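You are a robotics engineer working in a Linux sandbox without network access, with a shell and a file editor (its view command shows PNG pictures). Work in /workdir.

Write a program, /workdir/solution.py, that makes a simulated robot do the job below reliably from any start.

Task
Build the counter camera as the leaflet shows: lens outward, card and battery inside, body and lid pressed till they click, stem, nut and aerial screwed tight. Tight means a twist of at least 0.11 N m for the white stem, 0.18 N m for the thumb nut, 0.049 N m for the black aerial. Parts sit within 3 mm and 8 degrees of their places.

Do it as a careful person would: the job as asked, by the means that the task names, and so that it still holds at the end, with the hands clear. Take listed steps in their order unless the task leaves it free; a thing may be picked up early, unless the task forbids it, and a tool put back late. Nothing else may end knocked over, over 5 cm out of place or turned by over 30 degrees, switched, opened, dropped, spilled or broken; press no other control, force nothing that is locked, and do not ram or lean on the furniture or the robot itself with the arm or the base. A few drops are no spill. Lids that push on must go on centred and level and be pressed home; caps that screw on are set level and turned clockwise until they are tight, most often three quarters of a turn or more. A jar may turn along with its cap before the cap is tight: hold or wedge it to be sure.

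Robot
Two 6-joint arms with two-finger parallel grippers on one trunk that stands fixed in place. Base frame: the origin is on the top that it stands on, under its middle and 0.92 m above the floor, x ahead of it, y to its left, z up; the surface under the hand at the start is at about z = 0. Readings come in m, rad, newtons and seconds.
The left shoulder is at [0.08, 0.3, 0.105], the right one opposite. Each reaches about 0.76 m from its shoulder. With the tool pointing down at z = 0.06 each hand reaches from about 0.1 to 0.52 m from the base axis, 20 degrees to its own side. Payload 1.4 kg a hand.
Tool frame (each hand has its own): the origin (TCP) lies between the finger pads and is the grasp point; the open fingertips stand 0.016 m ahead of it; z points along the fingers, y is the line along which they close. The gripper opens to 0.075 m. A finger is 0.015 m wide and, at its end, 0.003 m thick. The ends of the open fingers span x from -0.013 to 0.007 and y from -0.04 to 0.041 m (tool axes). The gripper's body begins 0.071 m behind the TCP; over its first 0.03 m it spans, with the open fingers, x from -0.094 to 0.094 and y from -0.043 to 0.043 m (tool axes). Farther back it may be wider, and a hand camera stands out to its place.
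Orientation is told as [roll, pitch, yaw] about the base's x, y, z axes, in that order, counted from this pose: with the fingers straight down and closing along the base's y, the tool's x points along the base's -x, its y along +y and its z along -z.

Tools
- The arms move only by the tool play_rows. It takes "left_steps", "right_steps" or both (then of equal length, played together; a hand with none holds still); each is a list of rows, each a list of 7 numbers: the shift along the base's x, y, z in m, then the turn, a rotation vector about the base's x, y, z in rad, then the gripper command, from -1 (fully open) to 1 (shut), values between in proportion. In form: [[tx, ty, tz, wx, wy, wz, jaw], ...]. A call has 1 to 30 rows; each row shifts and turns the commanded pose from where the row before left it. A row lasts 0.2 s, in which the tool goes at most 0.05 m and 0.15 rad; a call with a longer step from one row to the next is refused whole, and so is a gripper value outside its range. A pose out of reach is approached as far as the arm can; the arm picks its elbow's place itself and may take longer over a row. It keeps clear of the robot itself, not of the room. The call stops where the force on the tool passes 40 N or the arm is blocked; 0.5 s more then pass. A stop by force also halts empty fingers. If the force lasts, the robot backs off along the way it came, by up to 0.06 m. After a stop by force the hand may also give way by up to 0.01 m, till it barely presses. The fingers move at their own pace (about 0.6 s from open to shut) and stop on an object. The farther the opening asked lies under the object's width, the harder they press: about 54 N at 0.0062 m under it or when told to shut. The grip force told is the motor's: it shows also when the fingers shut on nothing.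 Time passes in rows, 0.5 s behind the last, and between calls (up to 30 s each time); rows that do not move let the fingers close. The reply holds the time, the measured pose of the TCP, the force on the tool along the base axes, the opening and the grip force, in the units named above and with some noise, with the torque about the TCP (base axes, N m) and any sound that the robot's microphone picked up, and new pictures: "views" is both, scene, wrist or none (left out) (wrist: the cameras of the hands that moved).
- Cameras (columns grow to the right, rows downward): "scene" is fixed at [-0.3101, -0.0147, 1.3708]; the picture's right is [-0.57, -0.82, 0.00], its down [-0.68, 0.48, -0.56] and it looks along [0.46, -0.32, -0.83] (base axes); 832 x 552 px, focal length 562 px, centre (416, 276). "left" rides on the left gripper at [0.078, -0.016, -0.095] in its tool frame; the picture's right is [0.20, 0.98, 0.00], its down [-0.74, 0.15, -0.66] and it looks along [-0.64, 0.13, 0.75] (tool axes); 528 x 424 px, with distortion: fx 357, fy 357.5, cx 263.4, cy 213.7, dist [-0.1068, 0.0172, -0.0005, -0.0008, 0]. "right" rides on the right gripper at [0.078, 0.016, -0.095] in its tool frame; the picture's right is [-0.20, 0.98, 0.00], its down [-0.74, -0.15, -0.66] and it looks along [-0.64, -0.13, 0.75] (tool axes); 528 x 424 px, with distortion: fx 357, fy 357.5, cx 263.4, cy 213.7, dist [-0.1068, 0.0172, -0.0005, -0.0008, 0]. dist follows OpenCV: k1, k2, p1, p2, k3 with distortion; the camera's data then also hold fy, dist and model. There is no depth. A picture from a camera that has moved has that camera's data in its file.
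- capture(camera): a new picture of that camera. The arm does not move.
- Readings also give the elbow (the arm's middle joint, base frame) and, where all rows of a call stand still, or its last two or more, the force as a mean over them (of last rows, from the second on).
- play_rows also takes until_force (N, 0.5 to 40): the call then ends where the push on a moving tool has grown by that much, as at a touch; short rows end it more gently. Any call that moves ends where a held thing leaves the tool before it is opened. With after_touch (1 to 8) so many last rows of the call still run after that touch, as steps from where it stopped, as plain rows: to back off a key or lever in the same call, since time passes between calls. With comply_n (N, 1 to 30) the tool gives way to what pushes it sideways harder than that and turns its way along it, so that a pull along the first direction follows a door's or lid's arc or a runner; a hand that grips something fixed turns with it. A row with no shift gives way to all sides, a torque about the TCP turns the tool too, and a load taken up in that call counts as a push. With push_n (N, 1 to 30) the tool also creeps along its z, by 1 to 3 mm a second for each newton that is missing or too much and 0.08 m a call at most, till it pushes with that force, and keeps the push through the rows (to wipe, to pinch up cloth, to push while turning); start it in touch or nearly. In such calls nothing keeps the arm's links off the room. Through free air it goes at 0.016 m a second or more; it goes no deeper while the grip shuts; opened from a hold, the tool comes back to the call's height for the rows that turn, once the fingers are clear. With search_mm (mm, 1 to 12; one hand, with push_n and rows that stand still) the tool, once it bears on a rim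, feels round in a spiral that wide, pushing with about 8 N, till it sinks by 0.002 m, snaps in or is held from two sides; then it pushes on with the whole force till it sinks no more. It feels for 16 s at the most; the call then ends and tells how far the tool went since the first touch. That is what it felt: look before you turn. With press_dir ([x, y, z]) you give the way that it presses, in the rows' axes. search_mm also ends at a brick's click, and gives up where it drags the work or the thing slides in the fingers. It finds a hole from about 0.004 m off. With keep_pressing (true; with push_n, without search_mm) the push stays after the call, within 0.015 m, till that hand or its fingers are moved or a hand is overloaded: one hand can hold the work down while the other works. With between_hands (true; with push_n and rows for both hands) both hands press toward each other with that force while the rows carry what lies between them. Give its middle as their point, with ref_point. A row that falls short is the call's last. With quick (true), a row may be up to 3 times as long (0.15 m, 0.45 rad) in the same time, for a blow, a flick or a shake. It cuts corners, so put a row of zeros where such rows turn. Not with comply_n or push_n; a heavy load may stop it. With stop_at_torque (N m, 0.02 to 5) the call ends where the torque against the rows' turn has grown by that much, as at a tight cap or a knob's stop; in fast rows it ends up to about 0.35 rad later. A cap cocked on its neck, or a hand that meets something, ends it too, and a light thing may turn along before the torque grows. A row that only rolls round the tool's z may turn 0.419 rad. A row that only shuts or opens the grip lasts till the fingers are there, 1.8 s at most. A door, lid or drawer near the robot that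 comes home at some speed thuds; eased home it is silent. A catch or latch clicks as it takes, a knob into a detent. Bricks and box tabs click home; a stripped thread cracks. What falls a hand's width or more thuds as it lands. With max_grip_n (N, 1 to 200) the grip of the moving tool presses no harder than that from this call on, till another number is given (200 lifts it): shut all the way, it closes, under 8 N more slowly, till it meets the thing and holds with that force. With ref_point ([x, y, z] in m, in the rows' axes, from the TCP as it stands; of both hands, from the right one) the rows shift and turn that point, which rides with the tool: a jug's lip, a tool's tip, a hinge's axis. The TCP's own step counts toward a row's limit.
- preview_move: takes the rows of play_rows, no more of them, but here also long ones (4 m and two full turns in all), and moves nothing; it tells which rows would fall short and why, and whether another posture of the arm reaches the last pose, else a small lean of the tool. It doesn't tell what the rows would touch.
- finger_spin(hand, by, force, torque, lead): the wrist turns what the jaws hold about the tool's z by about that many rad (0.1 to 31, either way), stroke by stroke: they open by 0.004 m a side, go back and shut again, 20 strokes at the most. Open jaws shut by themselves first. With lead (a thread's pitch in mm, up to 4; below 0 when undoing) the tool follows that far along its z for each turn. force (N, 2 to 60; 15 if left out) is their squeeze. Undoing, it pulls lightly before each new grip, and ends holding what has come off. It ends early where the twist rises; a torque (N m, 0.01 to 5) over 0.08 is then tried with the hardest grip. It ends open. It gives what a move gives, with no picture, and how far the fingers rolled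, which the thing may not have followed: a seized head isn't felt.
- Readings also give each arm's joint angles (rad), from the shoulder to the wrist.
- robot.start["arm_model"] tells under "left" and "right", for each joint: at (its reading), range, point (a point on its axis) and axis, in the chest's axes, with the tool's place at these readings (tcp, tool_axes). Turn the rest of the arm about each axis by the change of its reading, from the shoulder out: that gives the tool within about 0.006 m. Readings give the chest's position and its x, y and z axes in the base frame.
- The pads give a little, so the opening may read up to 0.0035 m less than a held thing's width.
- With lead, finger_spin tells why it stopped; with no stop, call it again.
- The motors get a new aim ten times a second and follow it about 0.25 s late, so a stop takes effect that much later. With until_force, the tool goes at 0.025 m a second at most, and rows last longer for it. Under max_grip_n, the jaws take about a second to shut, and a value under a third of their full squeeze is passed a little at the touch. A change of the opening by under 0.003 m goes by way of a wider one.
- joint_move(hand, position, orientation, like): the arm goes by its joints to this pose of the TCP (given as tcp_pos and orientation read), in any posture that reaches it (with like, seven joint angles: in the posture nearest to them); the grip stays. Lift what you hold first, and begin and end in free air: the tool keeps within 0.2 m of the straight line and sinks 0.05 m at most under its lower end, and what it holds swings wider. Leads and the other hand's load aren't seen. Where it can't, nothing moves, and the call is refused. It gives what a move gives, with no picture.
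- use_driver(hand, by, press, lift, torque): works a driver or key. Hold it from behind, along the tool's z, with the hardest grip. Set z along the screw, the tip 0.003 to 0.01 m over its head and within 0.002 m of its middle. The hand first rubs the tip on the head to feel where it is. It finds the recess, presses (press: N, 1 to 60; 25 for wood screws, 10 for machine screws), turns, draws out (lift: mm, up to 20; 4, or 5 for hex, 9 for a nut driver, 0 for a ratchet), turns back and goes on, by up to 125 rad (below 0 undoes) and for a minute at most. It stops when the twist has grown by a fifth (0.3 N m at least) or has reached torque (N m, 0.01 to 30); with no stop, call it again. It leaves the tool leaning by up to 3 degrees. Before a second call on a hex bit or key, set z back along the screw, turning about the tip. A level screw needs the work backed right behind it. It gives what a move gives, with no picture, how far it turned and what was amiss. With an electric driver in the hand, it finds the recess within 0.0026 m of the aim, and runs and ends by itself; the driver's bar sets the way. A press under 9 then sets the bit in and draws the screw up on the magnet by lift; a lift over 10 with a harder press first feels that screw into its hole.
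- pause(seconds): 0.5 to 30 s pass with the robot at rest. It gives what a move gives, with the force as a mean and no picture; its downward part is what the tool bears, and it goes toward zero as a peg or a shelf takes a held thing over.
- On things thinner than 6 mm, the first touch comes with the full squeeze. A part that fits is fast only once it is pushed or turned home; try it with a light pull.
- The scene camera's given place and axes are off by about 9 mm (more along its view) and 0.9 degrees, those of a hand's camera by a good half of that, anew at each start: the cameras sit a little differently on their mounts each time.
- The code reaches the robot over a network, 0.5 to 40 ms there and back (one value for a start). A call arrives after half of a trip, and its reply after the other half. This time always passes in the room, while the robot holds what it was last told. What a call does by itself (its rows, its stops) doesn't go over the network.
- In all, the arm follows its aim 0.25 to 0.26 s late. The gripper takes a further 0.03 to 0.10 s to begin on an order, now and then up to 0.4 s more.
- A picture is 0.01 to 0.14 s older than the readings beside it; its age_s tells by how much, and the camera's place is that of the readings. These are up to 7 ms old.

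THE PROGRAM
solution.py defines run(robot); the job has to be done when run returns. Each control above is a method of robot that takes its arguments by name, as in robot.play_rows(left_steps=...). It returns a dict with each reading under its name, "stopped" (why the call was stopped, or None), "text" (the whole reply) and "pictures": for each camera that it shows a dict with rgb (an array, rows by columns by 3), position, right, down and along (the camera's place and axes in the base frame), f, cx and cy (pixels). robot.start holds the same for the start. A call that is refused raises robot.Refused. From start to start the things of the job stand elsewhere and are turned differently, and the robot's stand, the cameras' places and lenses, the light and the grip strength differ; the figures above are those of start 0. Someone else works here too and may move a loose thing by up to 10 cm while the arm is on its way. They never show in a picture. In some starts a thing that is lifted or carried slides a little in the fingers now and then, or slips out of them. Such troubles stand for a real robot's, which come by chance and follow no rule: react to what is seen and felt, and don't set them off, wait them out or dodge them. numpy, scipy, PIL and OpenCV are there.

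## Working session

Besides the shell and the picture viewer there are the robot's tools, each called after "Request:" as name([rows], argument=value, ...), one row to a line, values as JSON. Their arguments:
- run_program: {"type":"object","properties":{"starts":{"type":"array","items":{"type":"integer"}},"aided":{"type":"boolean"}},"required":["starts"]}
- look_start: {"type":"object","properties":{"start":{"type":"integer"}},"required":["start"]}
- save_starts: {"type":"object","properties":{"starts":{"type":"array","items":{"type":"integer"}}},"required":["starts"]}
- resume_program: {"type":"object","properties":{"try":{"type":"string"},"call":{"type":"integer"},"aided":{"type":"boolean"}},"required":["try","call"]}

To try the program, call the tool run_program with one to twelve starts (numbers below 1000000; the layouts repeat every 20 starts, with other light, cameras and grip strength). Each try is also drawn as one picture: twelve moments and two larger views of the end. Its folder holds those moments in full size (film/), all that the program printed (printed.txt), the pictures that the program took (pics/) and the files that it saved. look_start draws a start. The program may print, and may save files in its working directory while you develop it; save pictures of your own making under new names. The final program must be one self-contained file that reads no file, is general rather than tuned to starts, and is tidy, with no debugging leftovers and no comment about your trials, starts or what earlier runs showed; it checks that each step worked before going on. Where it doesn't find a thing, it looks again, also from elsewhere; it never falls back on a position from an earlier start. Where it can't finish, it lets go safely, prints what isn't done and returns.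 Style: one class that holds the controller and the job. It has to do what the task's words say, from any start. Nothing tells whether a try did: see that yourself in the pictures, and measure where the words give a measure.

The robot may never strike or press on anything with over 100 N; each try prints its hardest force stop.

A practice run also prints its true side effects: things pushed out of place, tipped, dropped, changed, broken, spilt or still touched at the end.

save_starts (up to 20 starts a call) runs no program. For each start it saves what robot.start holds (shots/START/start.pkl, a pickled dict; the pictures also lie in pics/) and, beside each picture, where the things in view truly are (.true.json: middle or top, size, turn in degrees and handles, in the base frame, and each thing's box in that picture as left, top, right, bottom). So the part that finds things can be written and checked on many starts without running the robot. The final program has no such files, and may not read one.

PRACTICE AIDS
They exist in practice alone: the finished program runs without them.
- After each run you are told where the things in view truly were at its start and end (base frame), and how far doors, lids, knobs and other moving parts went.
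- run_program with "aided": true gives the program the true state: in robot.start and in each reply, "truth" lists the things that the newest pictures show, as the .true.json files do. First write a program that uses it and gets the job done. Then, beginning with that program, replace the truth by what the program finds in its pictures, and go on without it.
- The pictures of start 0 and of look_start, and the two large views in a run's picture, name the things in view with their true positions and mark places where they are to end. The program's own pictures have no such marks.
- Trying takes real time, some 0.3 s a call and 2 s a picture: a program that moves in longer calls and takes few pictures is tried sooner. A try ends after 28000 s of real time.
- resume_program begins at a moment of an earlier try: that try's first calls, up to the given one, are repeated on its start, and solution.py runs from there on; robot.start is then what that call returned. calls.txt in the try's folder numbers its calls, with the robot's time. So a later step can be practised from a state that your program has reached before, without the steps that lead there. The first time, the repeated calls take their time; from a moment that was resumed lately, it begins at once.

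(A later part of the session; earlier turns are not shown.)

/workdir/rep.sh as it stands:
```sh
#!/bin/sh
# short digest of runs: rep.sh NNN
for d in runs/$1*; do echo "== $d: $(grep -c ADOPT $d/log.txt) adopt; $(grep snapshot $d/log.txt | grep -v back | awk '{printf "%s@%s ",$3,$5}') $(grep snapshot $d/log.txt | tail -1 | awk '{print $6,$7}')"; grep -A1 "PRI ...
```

Request:
run_program(starts=[20,21,22,23,24,25,26,27], aided=true)

```text
start 20: the program ran to its end; ended at 1437 s after 934 calls; force stops 0; side effects: none; picture: runs/015_start20/film.png
truly, at the start (base frame, m): round black foot middle [0.399, 0.032, 0.017], turned -63.0 degrees; grey arm middle [0.355, 0.307, 0.007], turned -98.0 degrees; red memory card middle [0.264, -0.184, 0.024], turned -98.0 degrees; orange battery middle [0.255, 0.074, 0.029], turned 33.0 degrees; white stem middle [0.438, 0.224, 0.059], turned -90.0 degrees; thumb nut middle [0.221, -0.046, 0.008], turned 156.0 degrees; white camera body middle [0.414, -0.125, 0.036], turned -98.0 degrees; grey lid middle [0.141, -0.076, 0.012], turned 108.0 degrees; black aerial middle [0.438, 0.164, 0.052], turned -90.0 degrees; blue parts board middle [0.353, 0.195, 0.01], turned -90.0 degrees; blue parts block middle [0.289, -0.188, 0.01], turned -98.0 degrees; green tray middle [0.527, -0.387, 0.008], turned -90.0 degrees; small green bag middle [0.298, -0.47, 0.049], its own corners [[0.194, -0.388, 0.049], [0.184, -0.538, 0.049], [0.384, -0.551, 0.048], [0.394, -0.401, 0.048]], 100% lying open; small red bag middle [0.296, -0.467, 0.045], its own corners [[0.187, -0.392, 0.044], [0.186, -0.542, 0.045], [0.386, -0.542, 0.044], [0.387, -0.392, 0.044]], 100% lying open; small red bag middle [0.297, -0.469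, 0.041], its own corners [[0.187, -0.394, 0.041], [0.188, -0.544, 0.041], [0.388, -0.544, 0.04], [0.387, -0.394, 0.04]], 100% lying open; small blue bag middle [0.294, -0.468, 0.037], its own corners [[0.185, -0.394, 0.037], [0.185, -0.544, 0.036], [0.385, -0.543, 0.036], [0.385, -0.393, 0.036]], 100% lying open
truly, at the end (base frame, m): round black foot middle [0.399, 0.032, 0.017], turned -64.0 degrees; thumb nut middle [0.399, 0.032, 0.119], turned 109.0 degrees; white camera body middle [0.325, 0.019, 0.139], turned -80.0 degrees; grey lid middle [0.316, 0.018, 0.177], turned 100.0 degrees; black aerial middle [0.354, 0.024, 0.209], turned -35.0 degrees; small green bag middle [0.298, -0.47, 0.049], its own corners [[0.194, -0.388, 0.049], [0.184, -0.538, 0.049], [0.384, -0.551, 0.048], [0.394, -0.401, 0.048]], 100% lying open; small red bag middle [0.296, -0.467, 0.045], its own corners [[0.187, -0.392, 0.044], [0.186, -0.542, 0.045], [0.386, -0.542, 0.044], [0.387, -0.392, 0.044]], 100% lying open; small red bag middle [0.294, -0.481, 0.051], its own corners [[0.19, -0.398, 0.051], [0.179, -0.547, 0.051], [0.379, -0.562, 0.05], [0.389, -0.412, 0.051]], 100% lying open; small blue bag middle [0.296, -0.48, 0.047], its own corners [[0.19, -0.4, 0.047], [0.183, -0.55, 0.047], [0.383, -0.559, 0.046], [0.39, -0.409, 0.046]], 100% lying open; small red bag middle [0.297, -0.469, 0.041], its own corners [[0.187, -0.394, 0.041], [0.188, -0.544, 0.041], [0.388, -0.544, 0.04], [0.387, -0.394, 0.04]], 100% lying open; small green bag middle [0.296, -0.48, 0.043], its own corners [[0.18, -0.415, 0.043], [0.193, -0.564, 0.042], [0.392, -0.548, 0.042], [0.38, -0.398, 0.042]], 100% lying open; small red bag middle [0.293, -0.465, 0.033], its own corners [[0.178, -0.399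, 0.032], [0.189, -0.548, 0.032], [0.389, -0.533, 0.032], [0.377, -0.384, 0.032]], 100% lying open; small blue bag middle [0.294, -0.481, 0.039], its own corners [[0.189, -0.399, 0.039], [0.18, -0.549, 0.038], [0.379, -0.562, 0.038], [0.389, -0.412, 0.038]], 100% lying open; blue parts board middle [0.353, 0.195, 0.01], turned -90.0 degrees; blue parts block middle [0.289, -0.188, 0.01], turned -98.0 degrees; green tray middle [0.527, -0.387, 0.008], turned -90.0 degrees
truly, parts that move: spares drawer slides from 0 (shut) to 250 (open) mm: 0 at the start, 0 to 0 on the way, 0 at the end; stationery drawer slides from 0 (shut) to 250 (open) mm: 0 at the start, 0 to 0 on the way, 0 at the end
Giving up: too many setbacks. Not done: aerial

start 21: the program ran to its end; ended at 422 s after 232 calls; force stops 0; side effects: none; picture: runs/015_start21/film.png
truly, at the start (base frame, m): round black foot middle [0.35, 0.02, 0.017], turned -90.0 degrees; grey arm middle [0.22, 0.256, 0.015], turned 95.0 degrees; orange battery middle [0.461, -0.004, 0.029], turned 64.0 degrees; white stem middle [0.45, 0.261, 0.059], turned -93.0 degrees; thumb nut middle [0.232, -0.072, 0.008], turned 66.0 degrees; white camera body middle [0.443, -0.161, 0.036], turned -115.0 degrees; grey lid middle [0.112, -0.016, 0.012], turned 112.0 degrees; black aerial middle [0.446, 0.202, 0.052], turned -93.0 degrees; blue parts board middle [0.363, 0.236, 0.01], turned -93.0 degrees; green tray middle [0.527, -0.387, 0.008], turned -90.0 degrees; blue parts block middle [0.272, -0.169, 0.01], turned -56.0 degrees; small green bag middle [0.298, -0.47, 0.049], its own corners [[0.194, -0.388, 0.049], [0.184, -0.538, 0.049], [0.384, -0.551, 0.048], [0.394, -0.401, 0.048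]], 100% lying open; small red bag middle [0.296, -0.467, 0.045], its own corners [[0.187, -0.392, 0.044], [0.186, -0.542, 0.045], [0.386, -0.542, 0.044], [0.387, -0.392, 0.044]], 100% lying open; small red bag middle [0.297, -0.469, 0.041], its own corners [[0.187, -0.394, 0.041], [0.188, -0.544, 0.041], [0.388, -0.544, 0.04], [0.387, -0.394, 0.04]], 100% lying open; small blue bag middle [0.294, -0.468, 0.037], its own corners [[0.185, -0.394, 0.037], [0.185, -0.544, 0.036], [0.385, -0.543, 0.036], [0.385, -0.393, 0.036]], 100% lying open; small red bag middle [0.293, -0.465, 0.033], its own corners [[0.178, -0.399, 0.032], [0.189, -0.548, 0.032], [0.389, -0.533, 0.032], [0.377, -0.384, 0.032]], 100% lying open
truly, at the end (base frame, m): round black foot middle [0.35, 0.02, 0.017], turned -90.0 degrees; grey arm middle [0.173, 0.312, 0.007], turned 21.0 degrees; orange battery middle [0.461, -0.004, 0.029], turned 64.0 degrees; white stem middle [0.35, 0.02, 0.073], turned -153.0 degrees; thumb nut middle [0.232, -0.072, 0.008], turned 66.0 degrees; white camera body middle [0.443, -0.161, 0.036], turned -115.0 degrees; grey lid middle [0.112, -0.016, 0.012], turned 112.0 degrees; black aerial middle [0.446, 0.202, 0.052], turned -93.0 degrees; small green bag middle [0.298, -0.47, 0.049], its own corners [[0.194, -0.388, 0.049], [0.184, -0.538, 0.049], [0.384, -0.551, 0.048], [0.394, -0.401, 0.048]], 100% lying open; small red bag middle [0.296, -0.467, 0.045], its own corners [[0.187, -0.392, 0.044], [0.186, -0.542, 0.045], [0.386, -0.542, 0.044], [0.387, -0.392, 0.044]], 100% lying open; small red bag middle [0.294, -0.481, 0.051], its own corners [[0.19, -0.398, 0.051], [0.179, -0.547, 0.051], [0.379, -0.562, 0.05], [0.389, -0.412, 0.051]], 100% lying open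; small blue bag middle [0.296, -0.48, 0.047], its own corners [[0.19, -0.4, 0.047], [0.183, -0.55, 0.047], [0.383, -0.559, 0.046], [0.39, -0.409, 0.046]], 100% lying open; small red bag middle [0.297, -0.469, 0.041], its own corners [[0.187, -0.394, 0.041], [0.188, -0.544, 0.041], [0.388, -0.544, 0.04], [0.387, -0.394, 0.04]], 100% lying open; small blue bag middle [0.294, -0.468, 0.037], its own corners [[0.185, -0.394, 0.037], [0.185, -0.544, 0.036], [0.385, -0.543, 0.036], [0.385, -0.393, 0.036]], 100% lying open; small green bag middle [0.296, -0.48, 0.043], its own corners [[0.18, -0.415, 0.043], [0.193, -0.564, 0.042], [0.392, -0.548, 0.042], [0.38, -0.398, 0.042]], 100% lying open; small red bag middle [0.293, -0.465, 0.033], its own corners [[0.178, -0.399, 0.032], [0.189, -0.548, 0.032], [0.389, -0.533, 0.032], [0.377, -0.384, 0.032]], 100% lying open
truly, parts that move: spares drawer slides from 0 (shut) to 250 (open) mm: 0 at the start, 0 to 0 on the way, 0 at the end; stationery drawer slides from 0 (shut) to 250 (open) mm: 0 at the start, 0 to 0 on the way, 0 at the end
Giving up: too many setbacks. Not done: arm, nut, body, card, battery, lid, aerial

start 22: the program ran to its end; ended at 1350 s after 855 calls; force stops 0; side effects: none; picture: runs/015_start22/film.png
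truly, at the start (base frame, m): round black foot middle [0.348, 0.098, 0.017], turned 89.0 degrees; grey arm middle [0.337, 0.355, 0.007], turned 83.0 degrees; red memory card middle [0.228, -0.127, 0.024], turned -100.0 degrees; orange battery middle [0.146, -0.123, 0.029], turned 154.0 degrees; white stem middle [0.385, 0.275, 0.059], turned -90.0 degrees; thumb nut middle [0.17, 0.122, 0.008], turned -82.0 degrees; white camera body middle [0.419, -0.078, 0.036], turned -34.0 degrees; grey lid middle [0.259, -0.051, 0.012], turned 180.0 degrees; black aerial middle [0.385, 0.215, 0.052], turned -90.0 degrees; green tray middle [0.477, -0.337, 0.008], turned -90.0 degrees; blue parts board middle [0.3, 0.245, 0.01], turned -90.0 degrees; small green bag middle [0.248, -0.42, 0.049], its own corners [[0.144, -0.338, 0.049], [0.134, -0.488, 0.049], [0.334, -0.501, 0.048], [0.344, -0.351, 0.048]], 100% lying open; small red bag middle [0.246, -0.417, 0.045], its own corners [[0.137, -0.342, 0.044], [0.136, -0.492, 0.045], [0.336, -0.492, 0.044], [0.337, -0.342, 0.044]], 100% lying open; small blue bag middle [0.244, -0.418, 0.037], its own corners [[0.135, -0.344, 0.037], [0.135, -0.494, 0.036], [0.335, -0.493, 0.036], [0.335, -0.343, 0.036]], 100% lying open; small red bag middle [0.243, -0.415, 0.033], its own corners [[0.128, -0.349, 0.032], [0.139, -0.498, 0.032], [0.339, -0.483, 0.032], [0.327, -0.334, 0.032]], 100% lying open; small red bag middle [0.244, -0.431, 0.051], its own corners [[0.14, -0.348, 0.051], [0.129, -0.497, 0.051], [0.329, -0.512, 0.05], [0.339, -0.362, 0.051]], 100% lying open
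truly, at the end (base frame, m): round black foot middle [0.347, 0.097, 0.017], turned 90.0 degrees; grey arm middle [0.369, 0.059, 0.104], turned 30.0 degrees; white stem middle [0.347, 0.097, 0.073], turned -34.0 degrees; thumb nut middle [0.347, 0.097, 0.119], turned 33.0 degrees; white camera body middle [0.385, 0.032, 0.14], turned 30.0 degrees; grey lid middle [0.39, 0.024, 0.178], turned -150.0 degrees; black aerial middle [0.385, 0.215, 0.052], turned -90.0 degrees; small green bag middle [0.248, -0.42, 0.049], its own corners [[0.144, -0.338, 0.049], [0.134, -0.488, 0.049], [0.334, -0.501, 0.048], [0.344, -0.351, 0.048]], 100% lying open; small red bag middle [0.244, -0.431, 0.051], its own corners [[0.14, -0.348, 0.051], [0.129, -0.497, 0.051], [0.329, -0.512, 0.05], [0.339, -0.362, 0.051]], 100% lying open; small blue bag middle [0.244, -0.431, 0.039], its own corners [[0.139, -0.349, 0.039], [0.13, -0.499, 0.038], [0.329, -0.512, 0.038], [0.339, -0.362, 0.038]], 100% lying open; small red bag middle [0.243, -0.415, 0.033], its own corners [[0.128, -0.349, 0.032], [0.139, -0.498, 0.032], [0.339, -0.483, 0.032], [0.327, -0.334, 0.032]], 100% lying open; blue parts board middle [0.3, 0.245, 0.01], turned -90.0 degrees; green tray middle [0.477, -0.337, 0.008], turned -90.0 degrees; blue tray middle [0.477, -0.524, 0.008], turned -90.0 degrees; blue parts block middle [0.253, -0.132, 0.01], turned -99.0 degrees; red tray middle [0.477, -0.711, 0.008], turned -90.0 degrees
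truly, parts that move: spares drawer slides from 0 (shut) to 250 (open) mm: 0 at the start, 0 to 0 on the way, 0 at the end; stationery drawer slides from 0 (shut) to 250 (open) mm: 0 at the start, 0 to 0 on the way, 0 at the end
Giving up: too many setbacks. Not done: lid, aerial

start 23: the program ran to its end; ended at 1441 s after 919 calls; force stops 0; side effects: none; picture: runs/015_start23/film.png
truly, at the start (base frame, m): round black foot middle [0.169, -0.007, 0.017], turned 91.0 degrees; grey arm middle [0.409, -0.025, 0.007], turned 89.0 degrees; red memory card middle [0.196, -0.137, 0.024], turned -93.0 degrees; orange battery middle [0.484, -0.176, 0.029], turned 105.0 degrees; white stem middle [0.404, 0.21, 0.059], turned -90.0 degrees; thumb nut middle [0.295, 0.295, 0.008], turned -108.0 degrees; white camera body middle [0.41, -0.151, 0.036], turned 65.0 degrees; grey lid middle [0.469, 0.049, 0.012], turned -166.0 degrees; black aerial middle [0.405, 0.15, 0.052], turned -90.0 degrees; blue parts board middle [0.32, 0.18, 0.01], turned -90.0 degrees; green tray middle [0.527, -0.387, 0.008], turned -90.0 degrees; small green bag middle [0.298, -0.47, 0.049], its own corners [[0.194, -0.388, 0.049], [0.184, -0.538, 0.049], [0.384, -0.551, 0.048], [0.394, -0.401, 0.048]], 100% lying open; small red bag middle [0.296, -0.467, 0.045], its own corners [[0.187, -0.392, 0.044], [0.186, -0.542, 0.045], [0.386, -0.542, 0.044], [0.387, -0.392, 0.044]], 100% lying open; small red bag middle [0.297, -0.469, 0.041], its own corners [[0.187, -0.394, 0.041], [0.188, -0.544, 0.041], [0.388, -0.544, 0.04], [0.387, -0.394, 0.04]], 100% lying open; small blue bag middle [0.294, -0.468, 0.037], its own corners [[0.185, -0.394, 0.037], [0.185,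 -0.544, 0.036], [0.385, -0.543, 0.036], [0.385, -0.393, 0.036]], 100% lying open; small red bag middle [0.293, -0.465, 0.033], its own corners [[0.178, -0.399, 0.032], [0.189, -0.548, 0.032], [0.389, -0.533, 0.032], [0.377, -0.384, 0.032]], 100% lying open
truly, at the end (base frame, m): grey arm middle [0.187, 0.033, 0.104], turned 155.0 degrees; white stem middle [0.169, -0.007, 0.073], turned -153.0 degrees; thumb nut middle [0.169, -0.007, 0.119], turned 58.0 degrees; white camera body middle [0.201, 0.062, 0.139], turned 155.0 degrees; grey lid middle [0.204, 0.07, 0.177], turned 155.0 degrees; black aerial middle [0.189, 0.035, 0.209], turned -63.0 degrees; small green bag middle [0.298, -0.47, 0.049], its own corners [[0.194, -0.388, 0.049], [0.184, -0.538, 0.049], [0.384, -0.551, 0.048], [0.394, -0.401, 0.048]], 100% lying open; small red bag middle [0.296, -0.467, 0.045], its own corners [[0.187, -0.392, 0.044], [0.186, -0.542, 0.045], [0.386, -0.542, 0.044], [0.387, -0.392, 0.044]], 100% lying open; small red bag middle [0.294, -0.481, 0.051], its own corners [[0.19, -0.398, 0.051], [0.179, -0.547, 0.051], [0.379, -0.562, 0.05], [0.389, -0.412, 0.051]], 100% lying open; small blue bag middle [0.296, -0.48, 0.047], its own corners [[0.19, -0.4, 0.047], [0.183, -0.55, 0.047], [0.383, -0.559, 0.046], [0.39, -0.409, 0.046]], 100% lying open; small red bag middle [0.297, -0.469, 0.041], its own corners [[0.187, -0.394, 0.041], [0.188, -0.544, 0.041], [0.388, -0.544, 0.04], [0.387, -0.394, 0.04]], 100% lying open; small blue bag middle [0.294, -0.468, 0.037], its own corners [[0.185, -0.394, 0.037], [0.185, -0.544, 0.036], [0.385, -0.543, 0.036], [0.385, -0.393, 0.036]], 100% lying open; small green bag middle [0.296, -0.48, 0.043], its own corners [[0.18, -0.415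, 0.043], [0.193, -0.564, 0.042], [0.392, -0.548, 0.042], [0.38, -0.398, 0.042]], 100% lying open; small red bag middle [0.293, -0.465, 0.033], its own corners [[0.178, -0.399, 0.032], [0.189, -0.548, 0.032], [0.389, -0.533, 0.032], [0.377, -0.384, 0.032]], 100% lying open; small blue bag middle [0.294, -0.481, 0.039], its own corners [[0.189, -0.399, 0.039], [0.18, -0.549, 0.038], [0.379, -0.562, 0.038], [0.389, -0.412, 0.038]], 100% lying open; small green bag middle [0.292, -0.478, 0.035], its own corners [[0.177, -0.411, 0.034], [0.189, -0.561, 0.034], [0.389, -0.545, 0.034], [0.377, -0.396, 0.034]], 100% lying open
truly, parts that move: spares drawer slides from 0 (shut) to 250 (open) mm: 0 at the start, 0 to 0 on the way, 0 at the end; stationery drawer slides from 0 (shut) to 250 (open) mm: 0 at the start, 0 to 0 on the way, 0 at the end
Giving up: too many setbacks. Not done: aerial

start 24: the program ran to its end; ended at 1555 s after 854 calls; force stops 0; side effects: none; picture: runs/015_start24/film.png
truly, at the start (base frame, m): round black foot middle [0.391, -0.035, 0.017], turned 10.0 degrees; grey arm middle [0.231, 0.299, 0.022], turned 3.0 degrees; red memory card middle [0.165, -0.087, 0.024], turned -116.0 degrees; orange battery middle [0.267, 0.064, 0.029], turned -180.0 degrees; white stem middle [0.407, 0.27, 0.059], turned -92.0 degrees; thumb nut middle [0.562, 0.235, 0.008], turned 159.0 degrees; white camera body middle [0.444, -0.197, 0.036], turned -92.0 degrees; grey lid middle [0.283, -0.289, 0.012], turned -116.0 degrees; black aerial middle [0.405, 0.21, 0.052], turned -92.0 degrees; blue parts board middle [0.321, 0.243, 0.01], turned -92.0 degrees; green tray middle [0.527, -0.387, 0.008], turned -90.0 degrees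; small green bag middle [0.298, -0.47, 0.049], its own corners [[0.194, -0.388, 0.049], [0.184, -0.538, 0.049], [0.384, -0.551, 0.048], [0.394, -0.401, 0.048]], 100% lying open; small red bag middle [0.296, -0.467, 0.045], its own corners [[0.187, -0.392, 0.044], [0.186, -0.542, 0.045], [0.386, -0.542, 0.044], [0.387, -0.392, 0.044]], 100% lying open; small red bag middle [0.297, -0.469, 0.041], its own corners [[0.187, -0.394, 0.041], [0.188, -0.544, 0.041], [0.388, -0.544, 0.04], [0.387, -0.394, 0.04]], 100% lying open; small blue bag middle [0.294, -0.468, 0.037], its own corners [[0.185, -0.394, 0.037], [0.185, -0.544, 0.036], [0.385, -0.543, 0.036], [0.385, -0.393, 0.036]], 100% lying open; small red bag middle [0.293, -0.465, 0.033], its own corners [[0.178, -0.399, 0.032], [0.189, -0.548, 0.032], [0.389, -0.533, 0.032], [0.377, -0.384, 0.032]], 100% lying open
truly, at the end (base frame, m): round black foot middle [0.391, -0.036, 0.017], turned 9.0 degrees; grey arm middle [0.347, -0.035, 0.104], turned -91.0 degrees; white stem middle [0.391, -0.036, 0.073], turned -156.0 degrees; thumb nut middle [0.391, -0.036, 0.119], turned 84.0 degrees; white camera body middle [0.315, -0.035, 0.139], turned -90.0 degrees; grey lid middle [0.306, -0.035, 0.177], turned -90.0 degrees; black aerial middle [0.344, -0.035, 0.209], turned -42.0 degrees; small green bag middle [0.298, -0.47, 0.049], its own corners [[0.194, -0.388, 0.049], [0.184, -0.538, 0.049], [0.384, -0.551, 0.048], [0.394, -0.401, 0.048]], 100% lying open; small red bag middle [0.296, -0.467, 0.045], its own corners [[0.187, -0.392, 0.044], [0.186, -0.542, 0.045], [0.386, -0.542, 0.044], [0.387, -0.392, 0.044]], 100% lying open; small red bag middle [0.294, -0.481, 0.051], its own corners [[0.19, -0.398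, 0.051], [0.179, -0.547, 0.051], [0.379, -0.562, 0.05], [0.389, -0.412, 0.051]], 100% lying open; small red bag middle [0.297, -0.469, 0.041], its own corners [[0.187, -0.394, 0.041], [0.188, -0.544, 0.041], [0.388, -0.544, 0.04], [0.387, -0.394, 0.04]], 100% lying open; small green bag middle [0.296, -0.48, 0.043], its own corners [[0.18, -0.415, 0.043], [0.193, -0.564, 0.042], [0.392, -0.548, 0.042], [0.38, -0.398, 0.042]], 100% lying open; small blue bag middle [0.294, -0.468, 0.037], its own corners [[0.185, -0.394, 0.037], [0.185, -0.544, 0.036], [0.385, -0.543, 0.036], [0.385, -0.393, 0.036]], 100% lying open; small red bag middle [0.293, -0.465, 0.033], its own corners [[0.178, -0.399, 0.032], [0.189, -0.548, 0.032], [0.389, -0.533, 0.032], [0.377, -0.384, 0.032]], 100% lying open; small green bag middle [0.292, -0.478, 0.035], its own corners [[0.177, -0.411, 0.034], [0.189, -0.561, 0.034], [0.389, -0.545, 0.034], [0.377, -0.396, 0.034]], 100% lying open; flat brown box middle [0.286, -0.474, 0.015], turned -90.0 degrees
truly, parts that move: spares drawer slides from 0 (shut) to 250 (open) mm: 0 at the start, 0 to 0 on the way, 0 at the end; stationery drawer slides from 0 (shut) to 250 (open) mm: 0 at the start, 0 to 0 on the way, 0 at the end
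The camera is built.

start 25: the program ran to its end; ended at 1149 s after 689 calls; force stops 0; side effects: none; picture: runs/015_start25/film.png
truly, at the start (base frame, m): round black foot middle [0.293, 0.109, 0.017], turned -75.0 degrees; grey arm middle [0.137, 0.134, 0.007], turned -127.0 degrees; red memory card middle [0.231, -0.092, 0.024], turned -78.0 degrees; orange battery middle [0.103, -0.032, 0.029], turned 31.0 degrees; white stem middle [0.38, 0.323, 0.059], turned -97.0 degrees; thumb nut middle [0.326, 0.454, 0.008], turned -86.0 degrees; white camera body middle [0.4, -0.084, 0.036], turned -97.0 degrees; grey lid middle [0.232, -0.209, 0.012], turned 153.0 degrees; black aerial middle [0.373, 0.263, 0.052], turned -97.0 degrees; green tray middle [0.477, -0.287, 0.008], turned -90.0 degrees; blue parts board middle [0.292, 0.303, 0.01], turned -97.0 degrees; small green bag middle [0.248, -0.37, 0.049], its own corners [[0.144, -0.288, 0.049], [0.134, -0.438, 0.049], [0.334, -0.451, 0.048], [0.344, -0.301, 0.048]], 100% lying open; small red bag middle [0.246, -0.367, 0.045], its own corners [[0.137, -0.292, 0.044], [0.136, -0.442, 0.045], [0.336, -0.442, 0.044], [0.337, -0.292, 0.044]], 100% lying open; small red bag middle [0.247, -0.369, 0.041], its own corners [[0.137, -0.294, 0.041], [0.138, -0.444, 0.041], [0.338, -0.444, 0.04], [0.337, -0.294, 0.04]], 100% lying open; small red bag middle [0.244, -0.381, 0.051], its own corners [[0.14, -0.298, 0.051], [0.129, -0.447, 0.051], [0.329, -0.462, 0.05], [0.339, -0.312, 0.051]], 100% lying open; small blue bag middle [0.244, -0.368, 0.037], its own corners [[0.135, -0.294, 0.037], [0.135, -0.444, 0.036], [0.335, -0.443, 0.036], [0.335, -0.293, 0.036]], 100% lying open
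truly, at the end (base frame, m): round black foot middle [0.292, 0.11, 0.017], turned -75.0 degrees; grey arm middle [0.26, 0.08, 0.104], turned -49.0 degrees; red memory card middle [-0.034, 0.257, 0.001], turned 167.0 degrees; orange battery middle [0.097, 0.079, 0.021], turned 9.0 degrees; white stem middle [0.292, 0.11, 0.073], turned -63.0 degrees; thumb nut middle [0.292, 0.11, 0.119], turned -109.0 degrees; white camera body middle [0.1, 0.063, 0.038], turned -171.0 degrees; grey lid middle [0.208, 0.06, 0.012], turned -119.0 degrees; black aerial middle [0.373, 0.263, 0.052], turned -97.0 degrees; small green bag middle [0.248, -0.37, 0.049], its own corners [[0.144, -0.288, 0.049], [0.134, -0.438, 0.049], [0.334, -0.451, 0.048], [0.344, -0.301, 0.048]], 100% lying open; small red bag middle [0.244, -0.381, 0.051], its own corners [[0.14, -0.298, 0.051], [0.129, -0.447, 0.051], [0.329, -0.462, 0.05], [0.339, -0.312, 0.051]], 100% lying open; small red bag middle [0.246, -0.367, 0.045], its own corners [[0.137, -0.292, 0.044], [0.136, -0.442, 0.045], [0.336, -0.442, 0.044], [0.337, -0.292, 0.044]], 100% lying open; small red bag middle [0.247, -0.369, 0.041], its own corners [[0.137, -0.294, 0.041], [0.138, -0.444, 0.041], [0.338, -0.444, 0.04], [0.337, -0.294, 0.04]], 100% lying open; small blue bag middle [0.244, -0.368, 0.037], its own corners [[0.135, -0.294, 0.037], [0.135, -0.444, 0.036], [0.335, -0.443, 0.036], [0.335, -0.293, 0.036]], 100% lying open; small red bag middle [0.243, -0.365, 0.033], its own corners [[0.128, -0.299, 0.032], [0.139, -0.448, 0.032], [0.339, -0.433, 0.032], [0.327, -0.284, 0.032]], 100% lying open; flat brown box middle [0.236, -0.374, 0.015], turned -90.0 degrees
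truly, parts that move: spares drawer slides from 0 (shut) to 250 (open) mm: 0 at the start, 0 to 0 on the way, 0 at the end; stationery drawer slides from 0 (shut) to 250 (open) mm: 0 at the start, 0 to 0 on the way, 0 at the end
Giving up: too many setbacks. Not done: lid, aerial

start 26: the program ran to its end; ended at 794 s after 506 calls; force stops 0; side effects: none; picture: runs/015_start26/film.png
truly, at the start (base frame, m): round black foot middle [0.377, -0.007, 0.017], turned -113.0 degrees; grey arm middle [0.228, 0.314, 0.016], turned -157.0 degrees; red memory card middle [0.269, -0.167, 0.024], turned -115.0 degrees; orange battery middle [0.205, -0.036, 0.029], turned 166.0 degrees; white stem middle [0.411, 0.275, 0.059], turned -82.0 degrees; thumb nut middle [0.248, 0.076, 0.008], turned 178.0 degrees; white camera body middle [0.425, -0.207, 0.036], turned 38.0 degrees; grey lid middle [0.19, -0.287, 0.012], turned -179.0 degrees; black aerial middle [0.419, 0.216, 0.052], turned -82.0 degrees; blue parts board middle [0.331, 0.234, 0.01], turned -82.0 degrees; blue parts block middle [0.293, -0.178, 0.01], turned -115.0 degrees; green tray middle [0.527, -0.387, 0.008], turned -90.0 degrees; small green bag middle [0.298, -0.47, 0.049], its own corners [[0.194, -0.388, 0.049], [0.184, -0.538, 0.049], [0.384, -0.551, 0.048], [0.394, -0.401, 0.048]], 100% lying open; small red bag middle [0.296, -0.467, 0.045], its own corners [[0.187, -0.392, 0.044], [0.186, -0.542, 0.045], [0.386, -0.542, 0.044], [0.387, -0.392, 0.044]], 100% lying open; small red bag middle [0.297, -0.469, 0.041], its own corners [[0.187, -0.394, 0.041], [0.188, -0.544, 0.041], [0.388, -0.544, 0.04], [0.387, -0.394, 0.04]], 100% lying open; small blue bag middle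 [0.294, -0.468, 0.037], its own corners [[0.185, -0.394, 0.037], [0.185, -0.544, 0.036], [0.385, -0.543, 0.036], [0.385, -0.393, 0.036]], 100% lying open
truly, at the end (base frame, m): round black foot middle [0.377, -0.007, 0.017], turned -113.0 degrees; grey arm middle [0.333, -0.004, 0.105], turned -96.0 degrees; red memory card middle [0.269, -0.167, 0.024], turned -115.0 degrees; orange battery middle [0.205, -0.036, 0.029], turned 166.0 degrees; white stem middle [0.377, -0.007, 0.073], turned -24.0 degrees; thumb nut middle [0.377, -0.007, 0.119], turned -110.0 degrees; white camera body middle [0.249, 0.041, 0.036], turned -151.0 degrees; grey lid middle [0.19, -0.287, 0.012], turned -179.0 degrees; black aerial middle [0.419, 0.216, 0.052], turned -82.0 degrees; small green bag middle [0.298, -0.47, 0.049], its own corners [[0.194, -0.388, 0.049], [0.184, -0.538, 0.049], [0.384, -0.551, 0.048], [0.394, -0.401, 0.048]], 100% lying open; small red bag middle [0.296, -0.467, 0.045], its own corners [[0.187, -0.392, 0.044], [0.186, -0.542, 0.045], [0.386, -0.542, 0.044], [0.387, -0.392, 0.044]], 100% lying open; small red bag middle [0.294, -0.481, 0.051], its own corners [[0.19, -0.398, 0.051], [0.179, -0.547, 0.051], [0.379, -0.562, 0.05], [0.389, -0.412, 0.051]], 100% lying open; small red bag middle [0.297, -0.469, 0.041], its own corners [[0.187, -0.394, 0.041], [0.188, -0.544, 0.041], [0.388, -0.544, 0.04], [0.387, -0.394, 0.04]], 100% lying open; small green bag middle [0.296, -0.48, 0.043], its own corners [[0.18, -0.415, 0.043], [0.193, -0.564, 0.042], [0.392, -0.548, 0.042], [0.38, -0.398, 0.042]], 100% lying open; small blue bag middle [0.294, -0.468, 0.037], its own corners [[0.185, -0.394, 0.037], [0.185, -0.544, 0.036], [0.385, -0.543, 0.036], [0.385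, -0.393, 0.036]], 100% lying open; small red bag middle [0.293, -0.465, 0.033], its own corners [[0.178, -0.399, 0.032], [0.189, -0.548, 0.032], [0.389, -0.533, 0.032], [0.377, -0.384, 0.032]], 100% lying open
truly, parts that move: spares drawer slides from 0 (shut) to 250 (open) mm: 0 at the start, 0 to 0 on the way, 0 at the end
Giving up: too many setbacks. Not done: body, card, battery, lid, aerial

start 27: the program ran to its end; ended at 1116 s after 785 calls; force stops 0; side effects: none; picture: runs/015_start27/film.png
truly, at the start (base frame, m): round black foot middle [0.317, 0.051, 0.017], turned -68.0 degrees; grey arm middle [0.288, 0.228, 0.015], turned -100.0 degrees; red memory card middle [0.264, -0.103, 0.024], turned -117.0 degrees; orange battery middle [0.179, 0.035, 0.029], turned -133.0 degrees; white stem middle [0.419, 0.274, 0.059], turned -113.0 degrees; thumb nut middle [0.519, 0.283, 0.008], turned 104.0 degrees; white camera body middle [0.475, -0.042, 0.036], turned 5.0 degrees; grey lid middle [0.469, 0.123, 0.012], turned -83.0 degrees; black aerial middle [0.396, 0.218, 0.052], turned -113.0 degrees; blue parts board middle [0.329, 0.279, 0.01], turned -113.0 degrees; small green bag middle [0.298, -0.42, 0.049], its own corners [[0.194, -0.338, 0.049], [0.184, -0.488, 0.049], [0.384, -0.501, 0.048], [0.394, -0.351, 0.048]], 100% lying open; small red bag middle [0.296, -0.417, 0.045], its own corners [[0.187, -0.342, 0.044], [0.186, -0.492, 0.045], [0.386, -0.492, 0.044], [0.387, -0.342, 0.044]], 100% lying open; green tray middle [0.527, -0.337, 0.008], turned -90.0 degrees; small blue bag middle [0.294, -0.418, 0.037], its own corners [[0.185, -0.344, 0.037], [0.185, -0.494, 0.036], [0.385, -0.493, 0.036], [0.385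, -0.343, 0.036]], 100% lying open; small red bag middle [0.293, -0.415, 0.033], its own corners [[0.178, -0.349, 0.032], [0.189, -0.498, 0.032], [0.389, -0.483, 0.032], [0.377, -0.334, 0.032]], 100% lying open; small red bag middle [0.294, -0.431, 0.051], its own corners [[0.19, -0.348, 0.051], [0.179, -0.497, 0.051], [0.379, -0.512, 0.05], [0.389, -0.362, 0.051]], 100% lying open
truly, at the end (base frame, m): round black foot middle [0.317, 0.052, 0.017], turned -69.0 degrees; grey arm middle [0.291, 0.087, 0.104], turned -144.0 degrees; white stem middle [0.317, 0.052, 0.073], turned -119.0 degrees; thumb nut middle [0.317, 0.052, 0.119], turned 44.0 degrees; white camera body middle [0.273, 0.113, 0.139], turned -144.0 degrees; grey lid middle [0.268, 0.12, 0.178], turned -144.0 degrees; black aerial middle [0.29, 0.089, 0.209], turned -63.0 degrees; small green bag middle [0.298, -0.42, 0.049], its own corners [[0.194, -0.338, 0.049], [0.184, -0.488, 0.049], [0.384, -0.501, 0.048], [0.394, -0.351, 0.048]], 100% lying open; small red bag middle [0.294, -0.431, 0.051], its own corners [[0.19, -0.348, 0.051], [0.179, -0.497, 0.051], [0.379, -0.512, 0.05], [0.389, -0.362, 0.051]], 100% lying open; small red bag middle [0.296, -0.417, 0.045], its own corners [[0.187, -0.342, 0.044], [0.186, -0.492, 0.045], [0.386, -0.492, 0.044], [0.387, -0.342, 0.044]], 100% lying open; small red bag middle [0.297, -0.419, 0.041], its own corners [[0.187, -0.344, 0.041], [0.188, -0.494, 0.041], [0.388, -0.494, 0.04], [0.387, -0.344, 0.04]], 100% lying open; small green bag middle [0.296, -0.43, 0.043], its own corners [[0.18, -0.365, 0.043], [0.193, -0.514, 0.042], [0.392, -0.498, 0.042], [0.38, -0.348, 0.042]], 100% lying open; small blue bag middle [0.294, -0.418, 0.037], its own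 corners [[0.185, -0.344, 0.037], [0.185, -0.494, 0.036], [0.385, -0.493, 0.036], [0.385, -0.343, 0.036]], 100% lying open; small red bag middle [0.293, -0.415, 0.033], its own corners [[0.178, -0.349, 0.032], [0.189, -0.498, 0.032], [0.389, -0.483, 0.032], [0.377, -0.334, 0.032]], 100% lying open; small green bag middle [0.292, -0.428, 0.035], its own corners [[0.177, -0.361, 0.034], [0.189, -0.511, 0.034], [0.389, -0.495, 0.034], [0.377, -0.346, 0.034]], 100% lying open; flat brown box middle [0.286, -0.424, 0.015], turned -90.0 degrees
truly, parts that move: stationery drawer slides from 0 (shut) to 250 (open) mm: 0 at the start, 0 to 0 on the way, 0 at the end; spares drawer slides from 0 (shut) to 250 (open) mm: 0 at the start, 0 to 0 on the way, 0 at the end
The camera is built.
```

```bash
cd /workdir; ./rep.sh 015
```

```text
== runs/015_start20: 12 adopt; stem@97 arm@218 nut@250 body@424 card@470 battery@506 lid@541 aerial@598  t1432 cpu226
a latch did not take @ 751 a latch did not take @ 779 a latch did not take @ 811 a latch did not take @ 842 a latch did not take @ 872 a latch did not take @ 904 a latch did not take @ 933 PRINT Giving up: too many setbacks. Not done: aerial 

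465 snap 1;596 snap 2;624 pop 1;
== runs/015_start21: 14 adopt; stem@74 arm@169  t408 cpu98
the foot was not where it had been seen @ 194 the foot was not where it had been seen @ 200 the foot was not where it had been seen @ 205 the foot was not where it had been seen @ 210 the foot was not where it had been seen @ 215 the foot was not where it had been seen @ 220 the foot was not where it had been seen @ 225 PRINT Giving up: too many setbacks. Not done: arm, nut, body, card, battery, lid, aerial 


== runs/015_start22: 13 adopt; stem@127 arm@282 nut@318 body@597 card@641 battery@677 lid@715  t1346 cpu207
the nut did not go into its seat @ 409 a latch did not take @ 785 the lid was not where it had been seen @ 800 the lid was not where it had been seen @ 805 the lid was not where it had been seen @ 824 the lid was not where it had been seen @ 842 the lid was not where it had been seen @ 848 the lid was not where it had been seen @ 854 PRINT Giving up: too many setbacks. Not done: lid, aerial 

636 snap 1;717 pop 0;746 snap 1;763 snap, pop 1;
== runs/015_start23: 16 adopt; stem@167 arm@308 nut@344 body@534 card@568 battery@597 lid@632 aerial@679  t1434 cpu226
no hand has room to get there @ 844 no hand has room to get there @ 856 no hand has room to get there @ 868 no hand has room to get there @ 881 no hand has room to get there @ 893 no hand has room to get there @ 905 no hand has room to get there @ 917 PRINT Giving up: too many setbacks. Not done: aerial 

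561 snap 1;628 pop 0;629 snap 1;677 snap 2;707 pop 1;
== runs/015_start24: 17 adopt; stem@189 arm@309 nut@357 body@543 card@583 battery@620 lid@653 aerial@695  t1308 cpu302
PRINT The camera is built. 

578 snap 1;693 snap 2;724 pop 1;850 snap 2;
== runs/015_start25: 14 adopt; stem@96 arm@205 nut@239 body@393 card@435 battery@469 lid@525  t1149 cpu252
the lid did not go into its seat @ 628 the left arm found no free way @ 689 the left arm found no free way @ 689 the left arm found no free way @ 689 the left arm found no free way @ 689 the left arm found no free way @ 689 the left arm found no free way @ 689 the left arm found no free way @ 689 PRINT Giving up: too many setbacks. Not done: lid, aerial 

430 snap 1;543 pop 0;631 snap 1;642 pop 0;680 thud 0;
== runs/015_start26: 13 adopt; stem@72 arm@207 nut@243 body@444  t770 cpu140
the body was not seen in the fingers @ 464 the body was not seen in the fingers @ 471 the body was not seen in the fingers @ 478 the body was not seen in the fingers @ 483 the body was not seen in the fingers @ 488 the body was not seen in the fingers @ 493 the body was not seen in the fingers @ 498 PRINT Giving up: too many setbacks. Not done: body, card, battery, lid, aerial 


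== runs/015_start27: 13 adopt; stem@42 arm@158 nut@212 body@401 card@457 battery@486 lid@520 aerial@566  t1081 cpu158
a latch did not take @ 728 a latch did not take @ 756 PRINT The camera is built. 

452 snap 1;563 snap 2;605 pop 1;780 snap 2;
```

```bash
cd /workdir; cat > lg.sh <<'EOF'
#!/bin/sh
# lg.sh RUN FROM TO [grep -v pattern]
awk -v a=$2 -v b=$3 '/^#/{n=substr($1,2)+0} n>=a&&n<=b' runs/$1/log.txt | grep -v "${4:-^===}" | sed "s/ play / /; s/  */ /g; s/\[ /[/g; s/'max_grip_n'/mg/; s/'until_force'/uf/; s/'stop_at_torque'/st/; s/the torque grew by the amount asked; cm/TQ/; s/ t[0-9]* / /; s/\.\([] ]\)/\1/g" | cut -c1-${W:-150}
EOF
chmod +x lg.sh; ./lg.sh 015_start20 606 632; echo; ./lg.sh 015_start20 722 752; echo; ./lg.sh 015_start27 596 607;  ./lg.sh 015_start24 718 726; ./lg.sh 015_start23 702 709
```

```text
#606 l n1 [436.1 164.6 44.6] F[2 0 -1] M0.03 w13.2 g16 {mg: 20} 
#607 l n3 [436.1 164.8 69.7] F[-3 0 0] M0.00 w13.2 g16 
#608 l n1 [436.8 165.2 75.7] F[-1 -0 -0] M0.00 w13.2 g16 
#609 l n12 [349.1 28.7 224.3] F[-1 1 -4] M-0.05 w13.2 g16 
#610 look l body:26/61/7! lid:53/93/2 aeri:61/95/0 leaf:99/96/13 nut:26/79/0 bloc:17/100/1
#611 r n17 [358.6 -44.7 227.2] F[-0 -0 -0] M-0.05 w74.8 g0 
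#612 look l body:26/52/1! lid:51/91/10 arm:13/58/1! aeri:62/95/0 leaf:91/96/5 nut:25/75/0
#613 look r righ:101/88/0 body:84/76/1 lid:80/92/10 leaf:47/100/5 aeri:31/100/5 nut:22/85/0
#614 l n3 [349.9 26.3 216.5] F[-1 0 -2] M0.07 w13.2 g16 
#615 look l body:26/63/2 lid:58/83/5 aeri:60/95/0 leaf:85/97/6 nut:22/79/0 bloc:15/100/0
#616 look r righ:101/87/0 body:83/77/1 lid:80/92/4 leaf:47/100/2 aeri:31/83/0 nut:22/89/0
#617 l n1 [349.2 24.8 214.4] F[1 -1 -0] M0.01 w13.2 g16 
#618 l n1 [349.5 25.8 215.2] F[-2 2 -2] M0.03 w13.2 g16 
#619 l n1 [349.6 25.1 214.9] F[-2 2 -2] M-0.02 w13.2 g16 
#620 look l body:24/68/0 lid:59/90/5 aeri:57/94/0 leaf:78/96/4 nut:21/91/0 bloc:15/100/1
#621 look r righ:101/86/0 body:83/79/0 lid:80/90/1 leaf:47/100/1 aeri:32/84/0 nut:22/88/0
#622 l n4 [349.4 25.1 209.6] F[2 -3 2] M0.05 w13.2 g16 
#623 l n2 [349 25.5 208.3] F[-2 3 -4] M-0.02 w13.2 g16 
#624 l n1 [347.3 23.2 202.1] F[3 -2 5] M-0.04 w13.1 g16 {'push_n': 4, 'search_mm': 4} the left tool went since the first touch: [-0.002, -0.0005, -0.0
HEARD 624 ['pop'] 1
FEEL 621 aerial [0.3 -0.1 15.2 0.9 0.6 -5.1] True 3 -> [5.2 1.2 2.5]
#625 look l body:36/53/7! lid:67/88/14w aeri:46/84/2 leaf:61/96/4 nut:15/82/1
#626 look r righ:101/87/0 body:48/73/1 lid:73/85/5 leaf:46/100/13 aeri:31/19/3! nut:24/91/2
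#627 l n1 [342.1 28.1 194.9] F[2 -0 4] M0.06 w19.8 g0 
#628 l n4 [315.7 42.4 212.6] F[-2 1 -2] M0.02 w20.0 g0 
#629 l n3 [315.4 42.5 239.3] F[-1 2 -3] M0.05 w20.0 g0 
#630 look l body:52/76/1 arm:10/40/0! lid:80/84/13 aeri:71/90/0 bloc:47/96/6 stem:14/100/0 nut:21/77/2
#631 look r righ:101/88/0 body:46/73/1 lid:80/98/4 leaf:46/100/4 aeri:81/93/0 nut:24/91/0
#632 r n17 [326.8 -368.4 240.2] F[0 -0 -0] M0.04 w74.8 g0 

#722 l n1 [311.1 23.8 206.9] F[0 0 0] M0.03 w0.0 g9 
#723 look l body:119/74/6 arm:20/25/0! lid:82/87/16 aeri:36/86/1 foot:15/73/0 leaf:58/98/13 bloc:107/96/1 stem:20/90/24w nut:25/70/0w
#724 l n2 [309.5 19.9 196.9] F[2 -2 3] M-0.01 w0.0 g9 
#725 l n1 [310.1 19.8 194.1] F[0 -0 3] M0.09 w0.0 g9 
#726 l n2 [309.6 20.2 193.3] F[-2 2 2] M-0.03 w0.0 g9 
#727 l n2 [309.1 19.7 192.4] F[-2 4 6] M-0.06 w0.0 g10 
#728 l n2 [309.2 19.9 191.4] F[-4 3 10] M0.04 w0.0 g9 
#729 l n2 [309.1 19.3 190.9] F[-1 2 16] M0.01 w0.0 g9 
#730 l n2 [308.8 18.7 189.9] F[-3 2 19] M0.01 w0.0 g9 
#731 l n2 [309.1 18 185.3] F[-4 3 22] M0.05 w0.0 g9 
#732 l n9 [310.1 16.9 193.6] F[-1 2 2] M0.04 w0.0 g9 
#733 l n4 [309.1 16.9 224.3] F[-1 1 -4] M-0.03 w0.0 g9 
#734 l n14 [330.3 368.4 232.9] F[1 1 2] M-0.01 w0.0 g9 
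#735 r n21 [311.7 14.9 212.3] F[-0 -1 -1] M0.01 w74.8 g0 
#736 r n1 [311.6 14.9 212.3] F[-0 -1 0] M0.01 w74.8 g0 
#737 look r righ:101/94/0 body:23/95/2 lid:81/86/17 aeri:62/93/1 leaf:131/87/9
#738 r n1 [311.6 18.1 208.2] F[0 -1 -1] M0.04 w74.8 g0 
#739 r n4 [312.9 18.5 175.1] F[2 4 3] M0.00 w74.8 g0 {uf: 15} 
#740 look r righ:98/94/0 body:125/83/11 lid:81/82/3 boar:43/83/1 aeri:47/95/1 leaf:119/98/2
#741 r n1 [311.1 19.2 175.3] F[-0 1 -0] M0.01 w74.8 g0 
#742 r n1 [311.2 18.7 176.7] F[0 -2 -0] M0.00 w74.8 g0 
#743 r n1 [311.1 19.4 178.5] F[0 1 0] M0.00 w55.8 g32 {mg: 40} 
#744 r n2 [312 19 179] F[0 -2 -3] M0.02 w55.8 g33 
#745 r n1 [311.6 18.3 181.1] F[-0 -1 -3] M-0.01 w55.8 g33 
#746 r n2 [311.4 18.9 179.3] F[-0 1 2] M-0.02 w55.8 g32 
#747 r n2 [310.7 19.2 177.6] F[-0 0 5] M-0.04 w55.8 g32 
#748 r n2 [310.6 19.2 176.9] F[-1 2 10] M-0.04 w55.8 g32 
#749 r n4 [311.5 18.8 177.8] F[-1 -1 2] M-0.04 w55.8 g33 
#750 r n1 [311.5 18.7 175.7] F[0 0 0] M-0.04 w65.5 g0 
#751 r n4 [312.8 19.4 208.6] F[-1 -3 -4] M-0.03 w65.5 g0 
PRINT Trying again: a latch did not take
#752 r n10 [311.1 17.4 207.3] F[-1 -0 -0] M0.03 w65.5 g0 

#596 look r righ:100/85/0 body:84/91/3 arm:73/91/0 lid:41/99/0 boar:20/80/0 aeri:66/90/1 foot:67/86/0 nut:52/91/0 stem:25/78/0
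#597 l n3 [289.8 83.3 270.3] F[-1 0 -1] M0.01 w25.2 g0 
#598 r n10 [260 6.1 198.1] F[-1 1 -1] M-0.03 w74.7 g0 
#599 look l left:83/92/0 aeri:65/85/0 bloc:33/86/0
#600 look r righ:100/95/0 body:94/98/2 arm:67/85/3 lid:53/80/1 boar:87/63/4 aeri:83/93/1 foot:55/95/0 nut:52/80/2 stem:25/100/0
#601 l n7 [291.5 83.2 203.4] F[0 -2 1] M0.05 w25.2 g0 {uf: 15} 
#602 l n7 [292 84.8 203 ] F[-1 1 -3] M-0.06 w25.2 g0 
#603 l n1 [290.8 82.9 204.8] F[-0 0 -1] M0.01 w25.2 g0 
#604 l n1 [290.8 82.9 204.8] F[0 0 0] M-0.04 w13.7 g15 {mg: 12.0} 
#605 l n12 [289.9 82.4 204.7] F[-2 -0 0] M0.02 w13.7 g16 {st: 0.074} heard: pop
HEARD 605 ['pop'] 1
#606 l n1 [289.5 82.4 204.3] F[-1 -0 -1] M0.03 w23.1 g0 
#607 l n13 [291.5 84 204 ] F[-1 2 -1] M-0.04 w23.1 g0 
stroke 607 aerial 7 False sq12 rise 3.5 foot -69.0
#718 look l body:21/79/0 lid:64/82/6 aeri:38/84/0 leaf:41/90/3 nut:12/87/6
#719 look r righ:101/95/0 body:125/83/2 lid:54/83/1 arm:18/100/5 aeri:20/100/0 foot:42/75/5 leaf:74/97/10 nut:18/92/2
#720 l n1 [332.2 -33.1 214.8] F[-1 1 -1] M-0.05 w13.2 g17 
#721 l n1 [332 -33.5 214.7] F[1 0 0] M0.00 w13.2 g17 
#722 l n1 [331.6 -34.6 212.4] F[-3 2 -4] M0.01 w13.2 g16 
#723 l n4 [334.2 -33.3 206.9] F[1 -2 2] M0.01 w13.2 g16 
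FEEL 722 aerial [1.4 -2.6 13.9 -8.6 2.6 -8.9] True 1 -> [0 0 8.4]
#724 l n2 [333.9 -33.4 201.8] F[1 -1 2] M0.03 w13.2 g16 {uf: 12} heard: pop
HEARD 724 ['pop'] 1
#725 look l body:32/94/2 lid:77/77/9 aeri:30/86/0 leaf:47/93/7 nut:14/81/7
#726 look r righ:101/96/0 body:126/82/2 lid:54/86/1 arm:19/94/2 aeri:12/91/1 foot:43/72/1 leaf:74/95/4 nut:18/81/0
#702 look l body:32/69/1 lid:64/89/7 aeri:43/97/0 nut:18/93/1
#703 look r righ:103/93/0 body:107/91/2 arm:60/74/1 boar:147/88/0 lid:68/85/3 foot:28/100/0 aeri:50/90/2 nut:52/76/0 stem:37/100/0
#704 l n1 [189 36.1 214.1] F[0 1 1] M-0.02 w13.1 g20 
#705 l n4 [189 35.8 208.8] F[1 -0 1] M-0.04 w13.1 g20 
#706 l n2 [188.7 35.9 208.7] F[0 2 2] M0.00 w13.1 g20 
#707 l n1 [188.7 34 202.5] F[-0 0 -1] M0.00 w13.2 g20 {'push_n': 4, 'search_mm': 4} the left tool went since the first touch: [0.0009, -0.0013, -0.006
HEARD 707 ['pop'] 1
FEEL 704 aerial [-0 0.1 14.8 3.2 3.5 0.6] True 3 -> [-1.1 2.5 3.1]
#708 look l body:50/79/1 lid:85/92/11 aeri:37/70/4 nut:24/92/1
#709 look r righ:103/92/0 body:99/97/5 arm:64/71/2 boar:147/89/1 lid:56/84/1 foot:28/96/0 aeri:46/80/3 nut:52/72/0 stem:38/93/2
```

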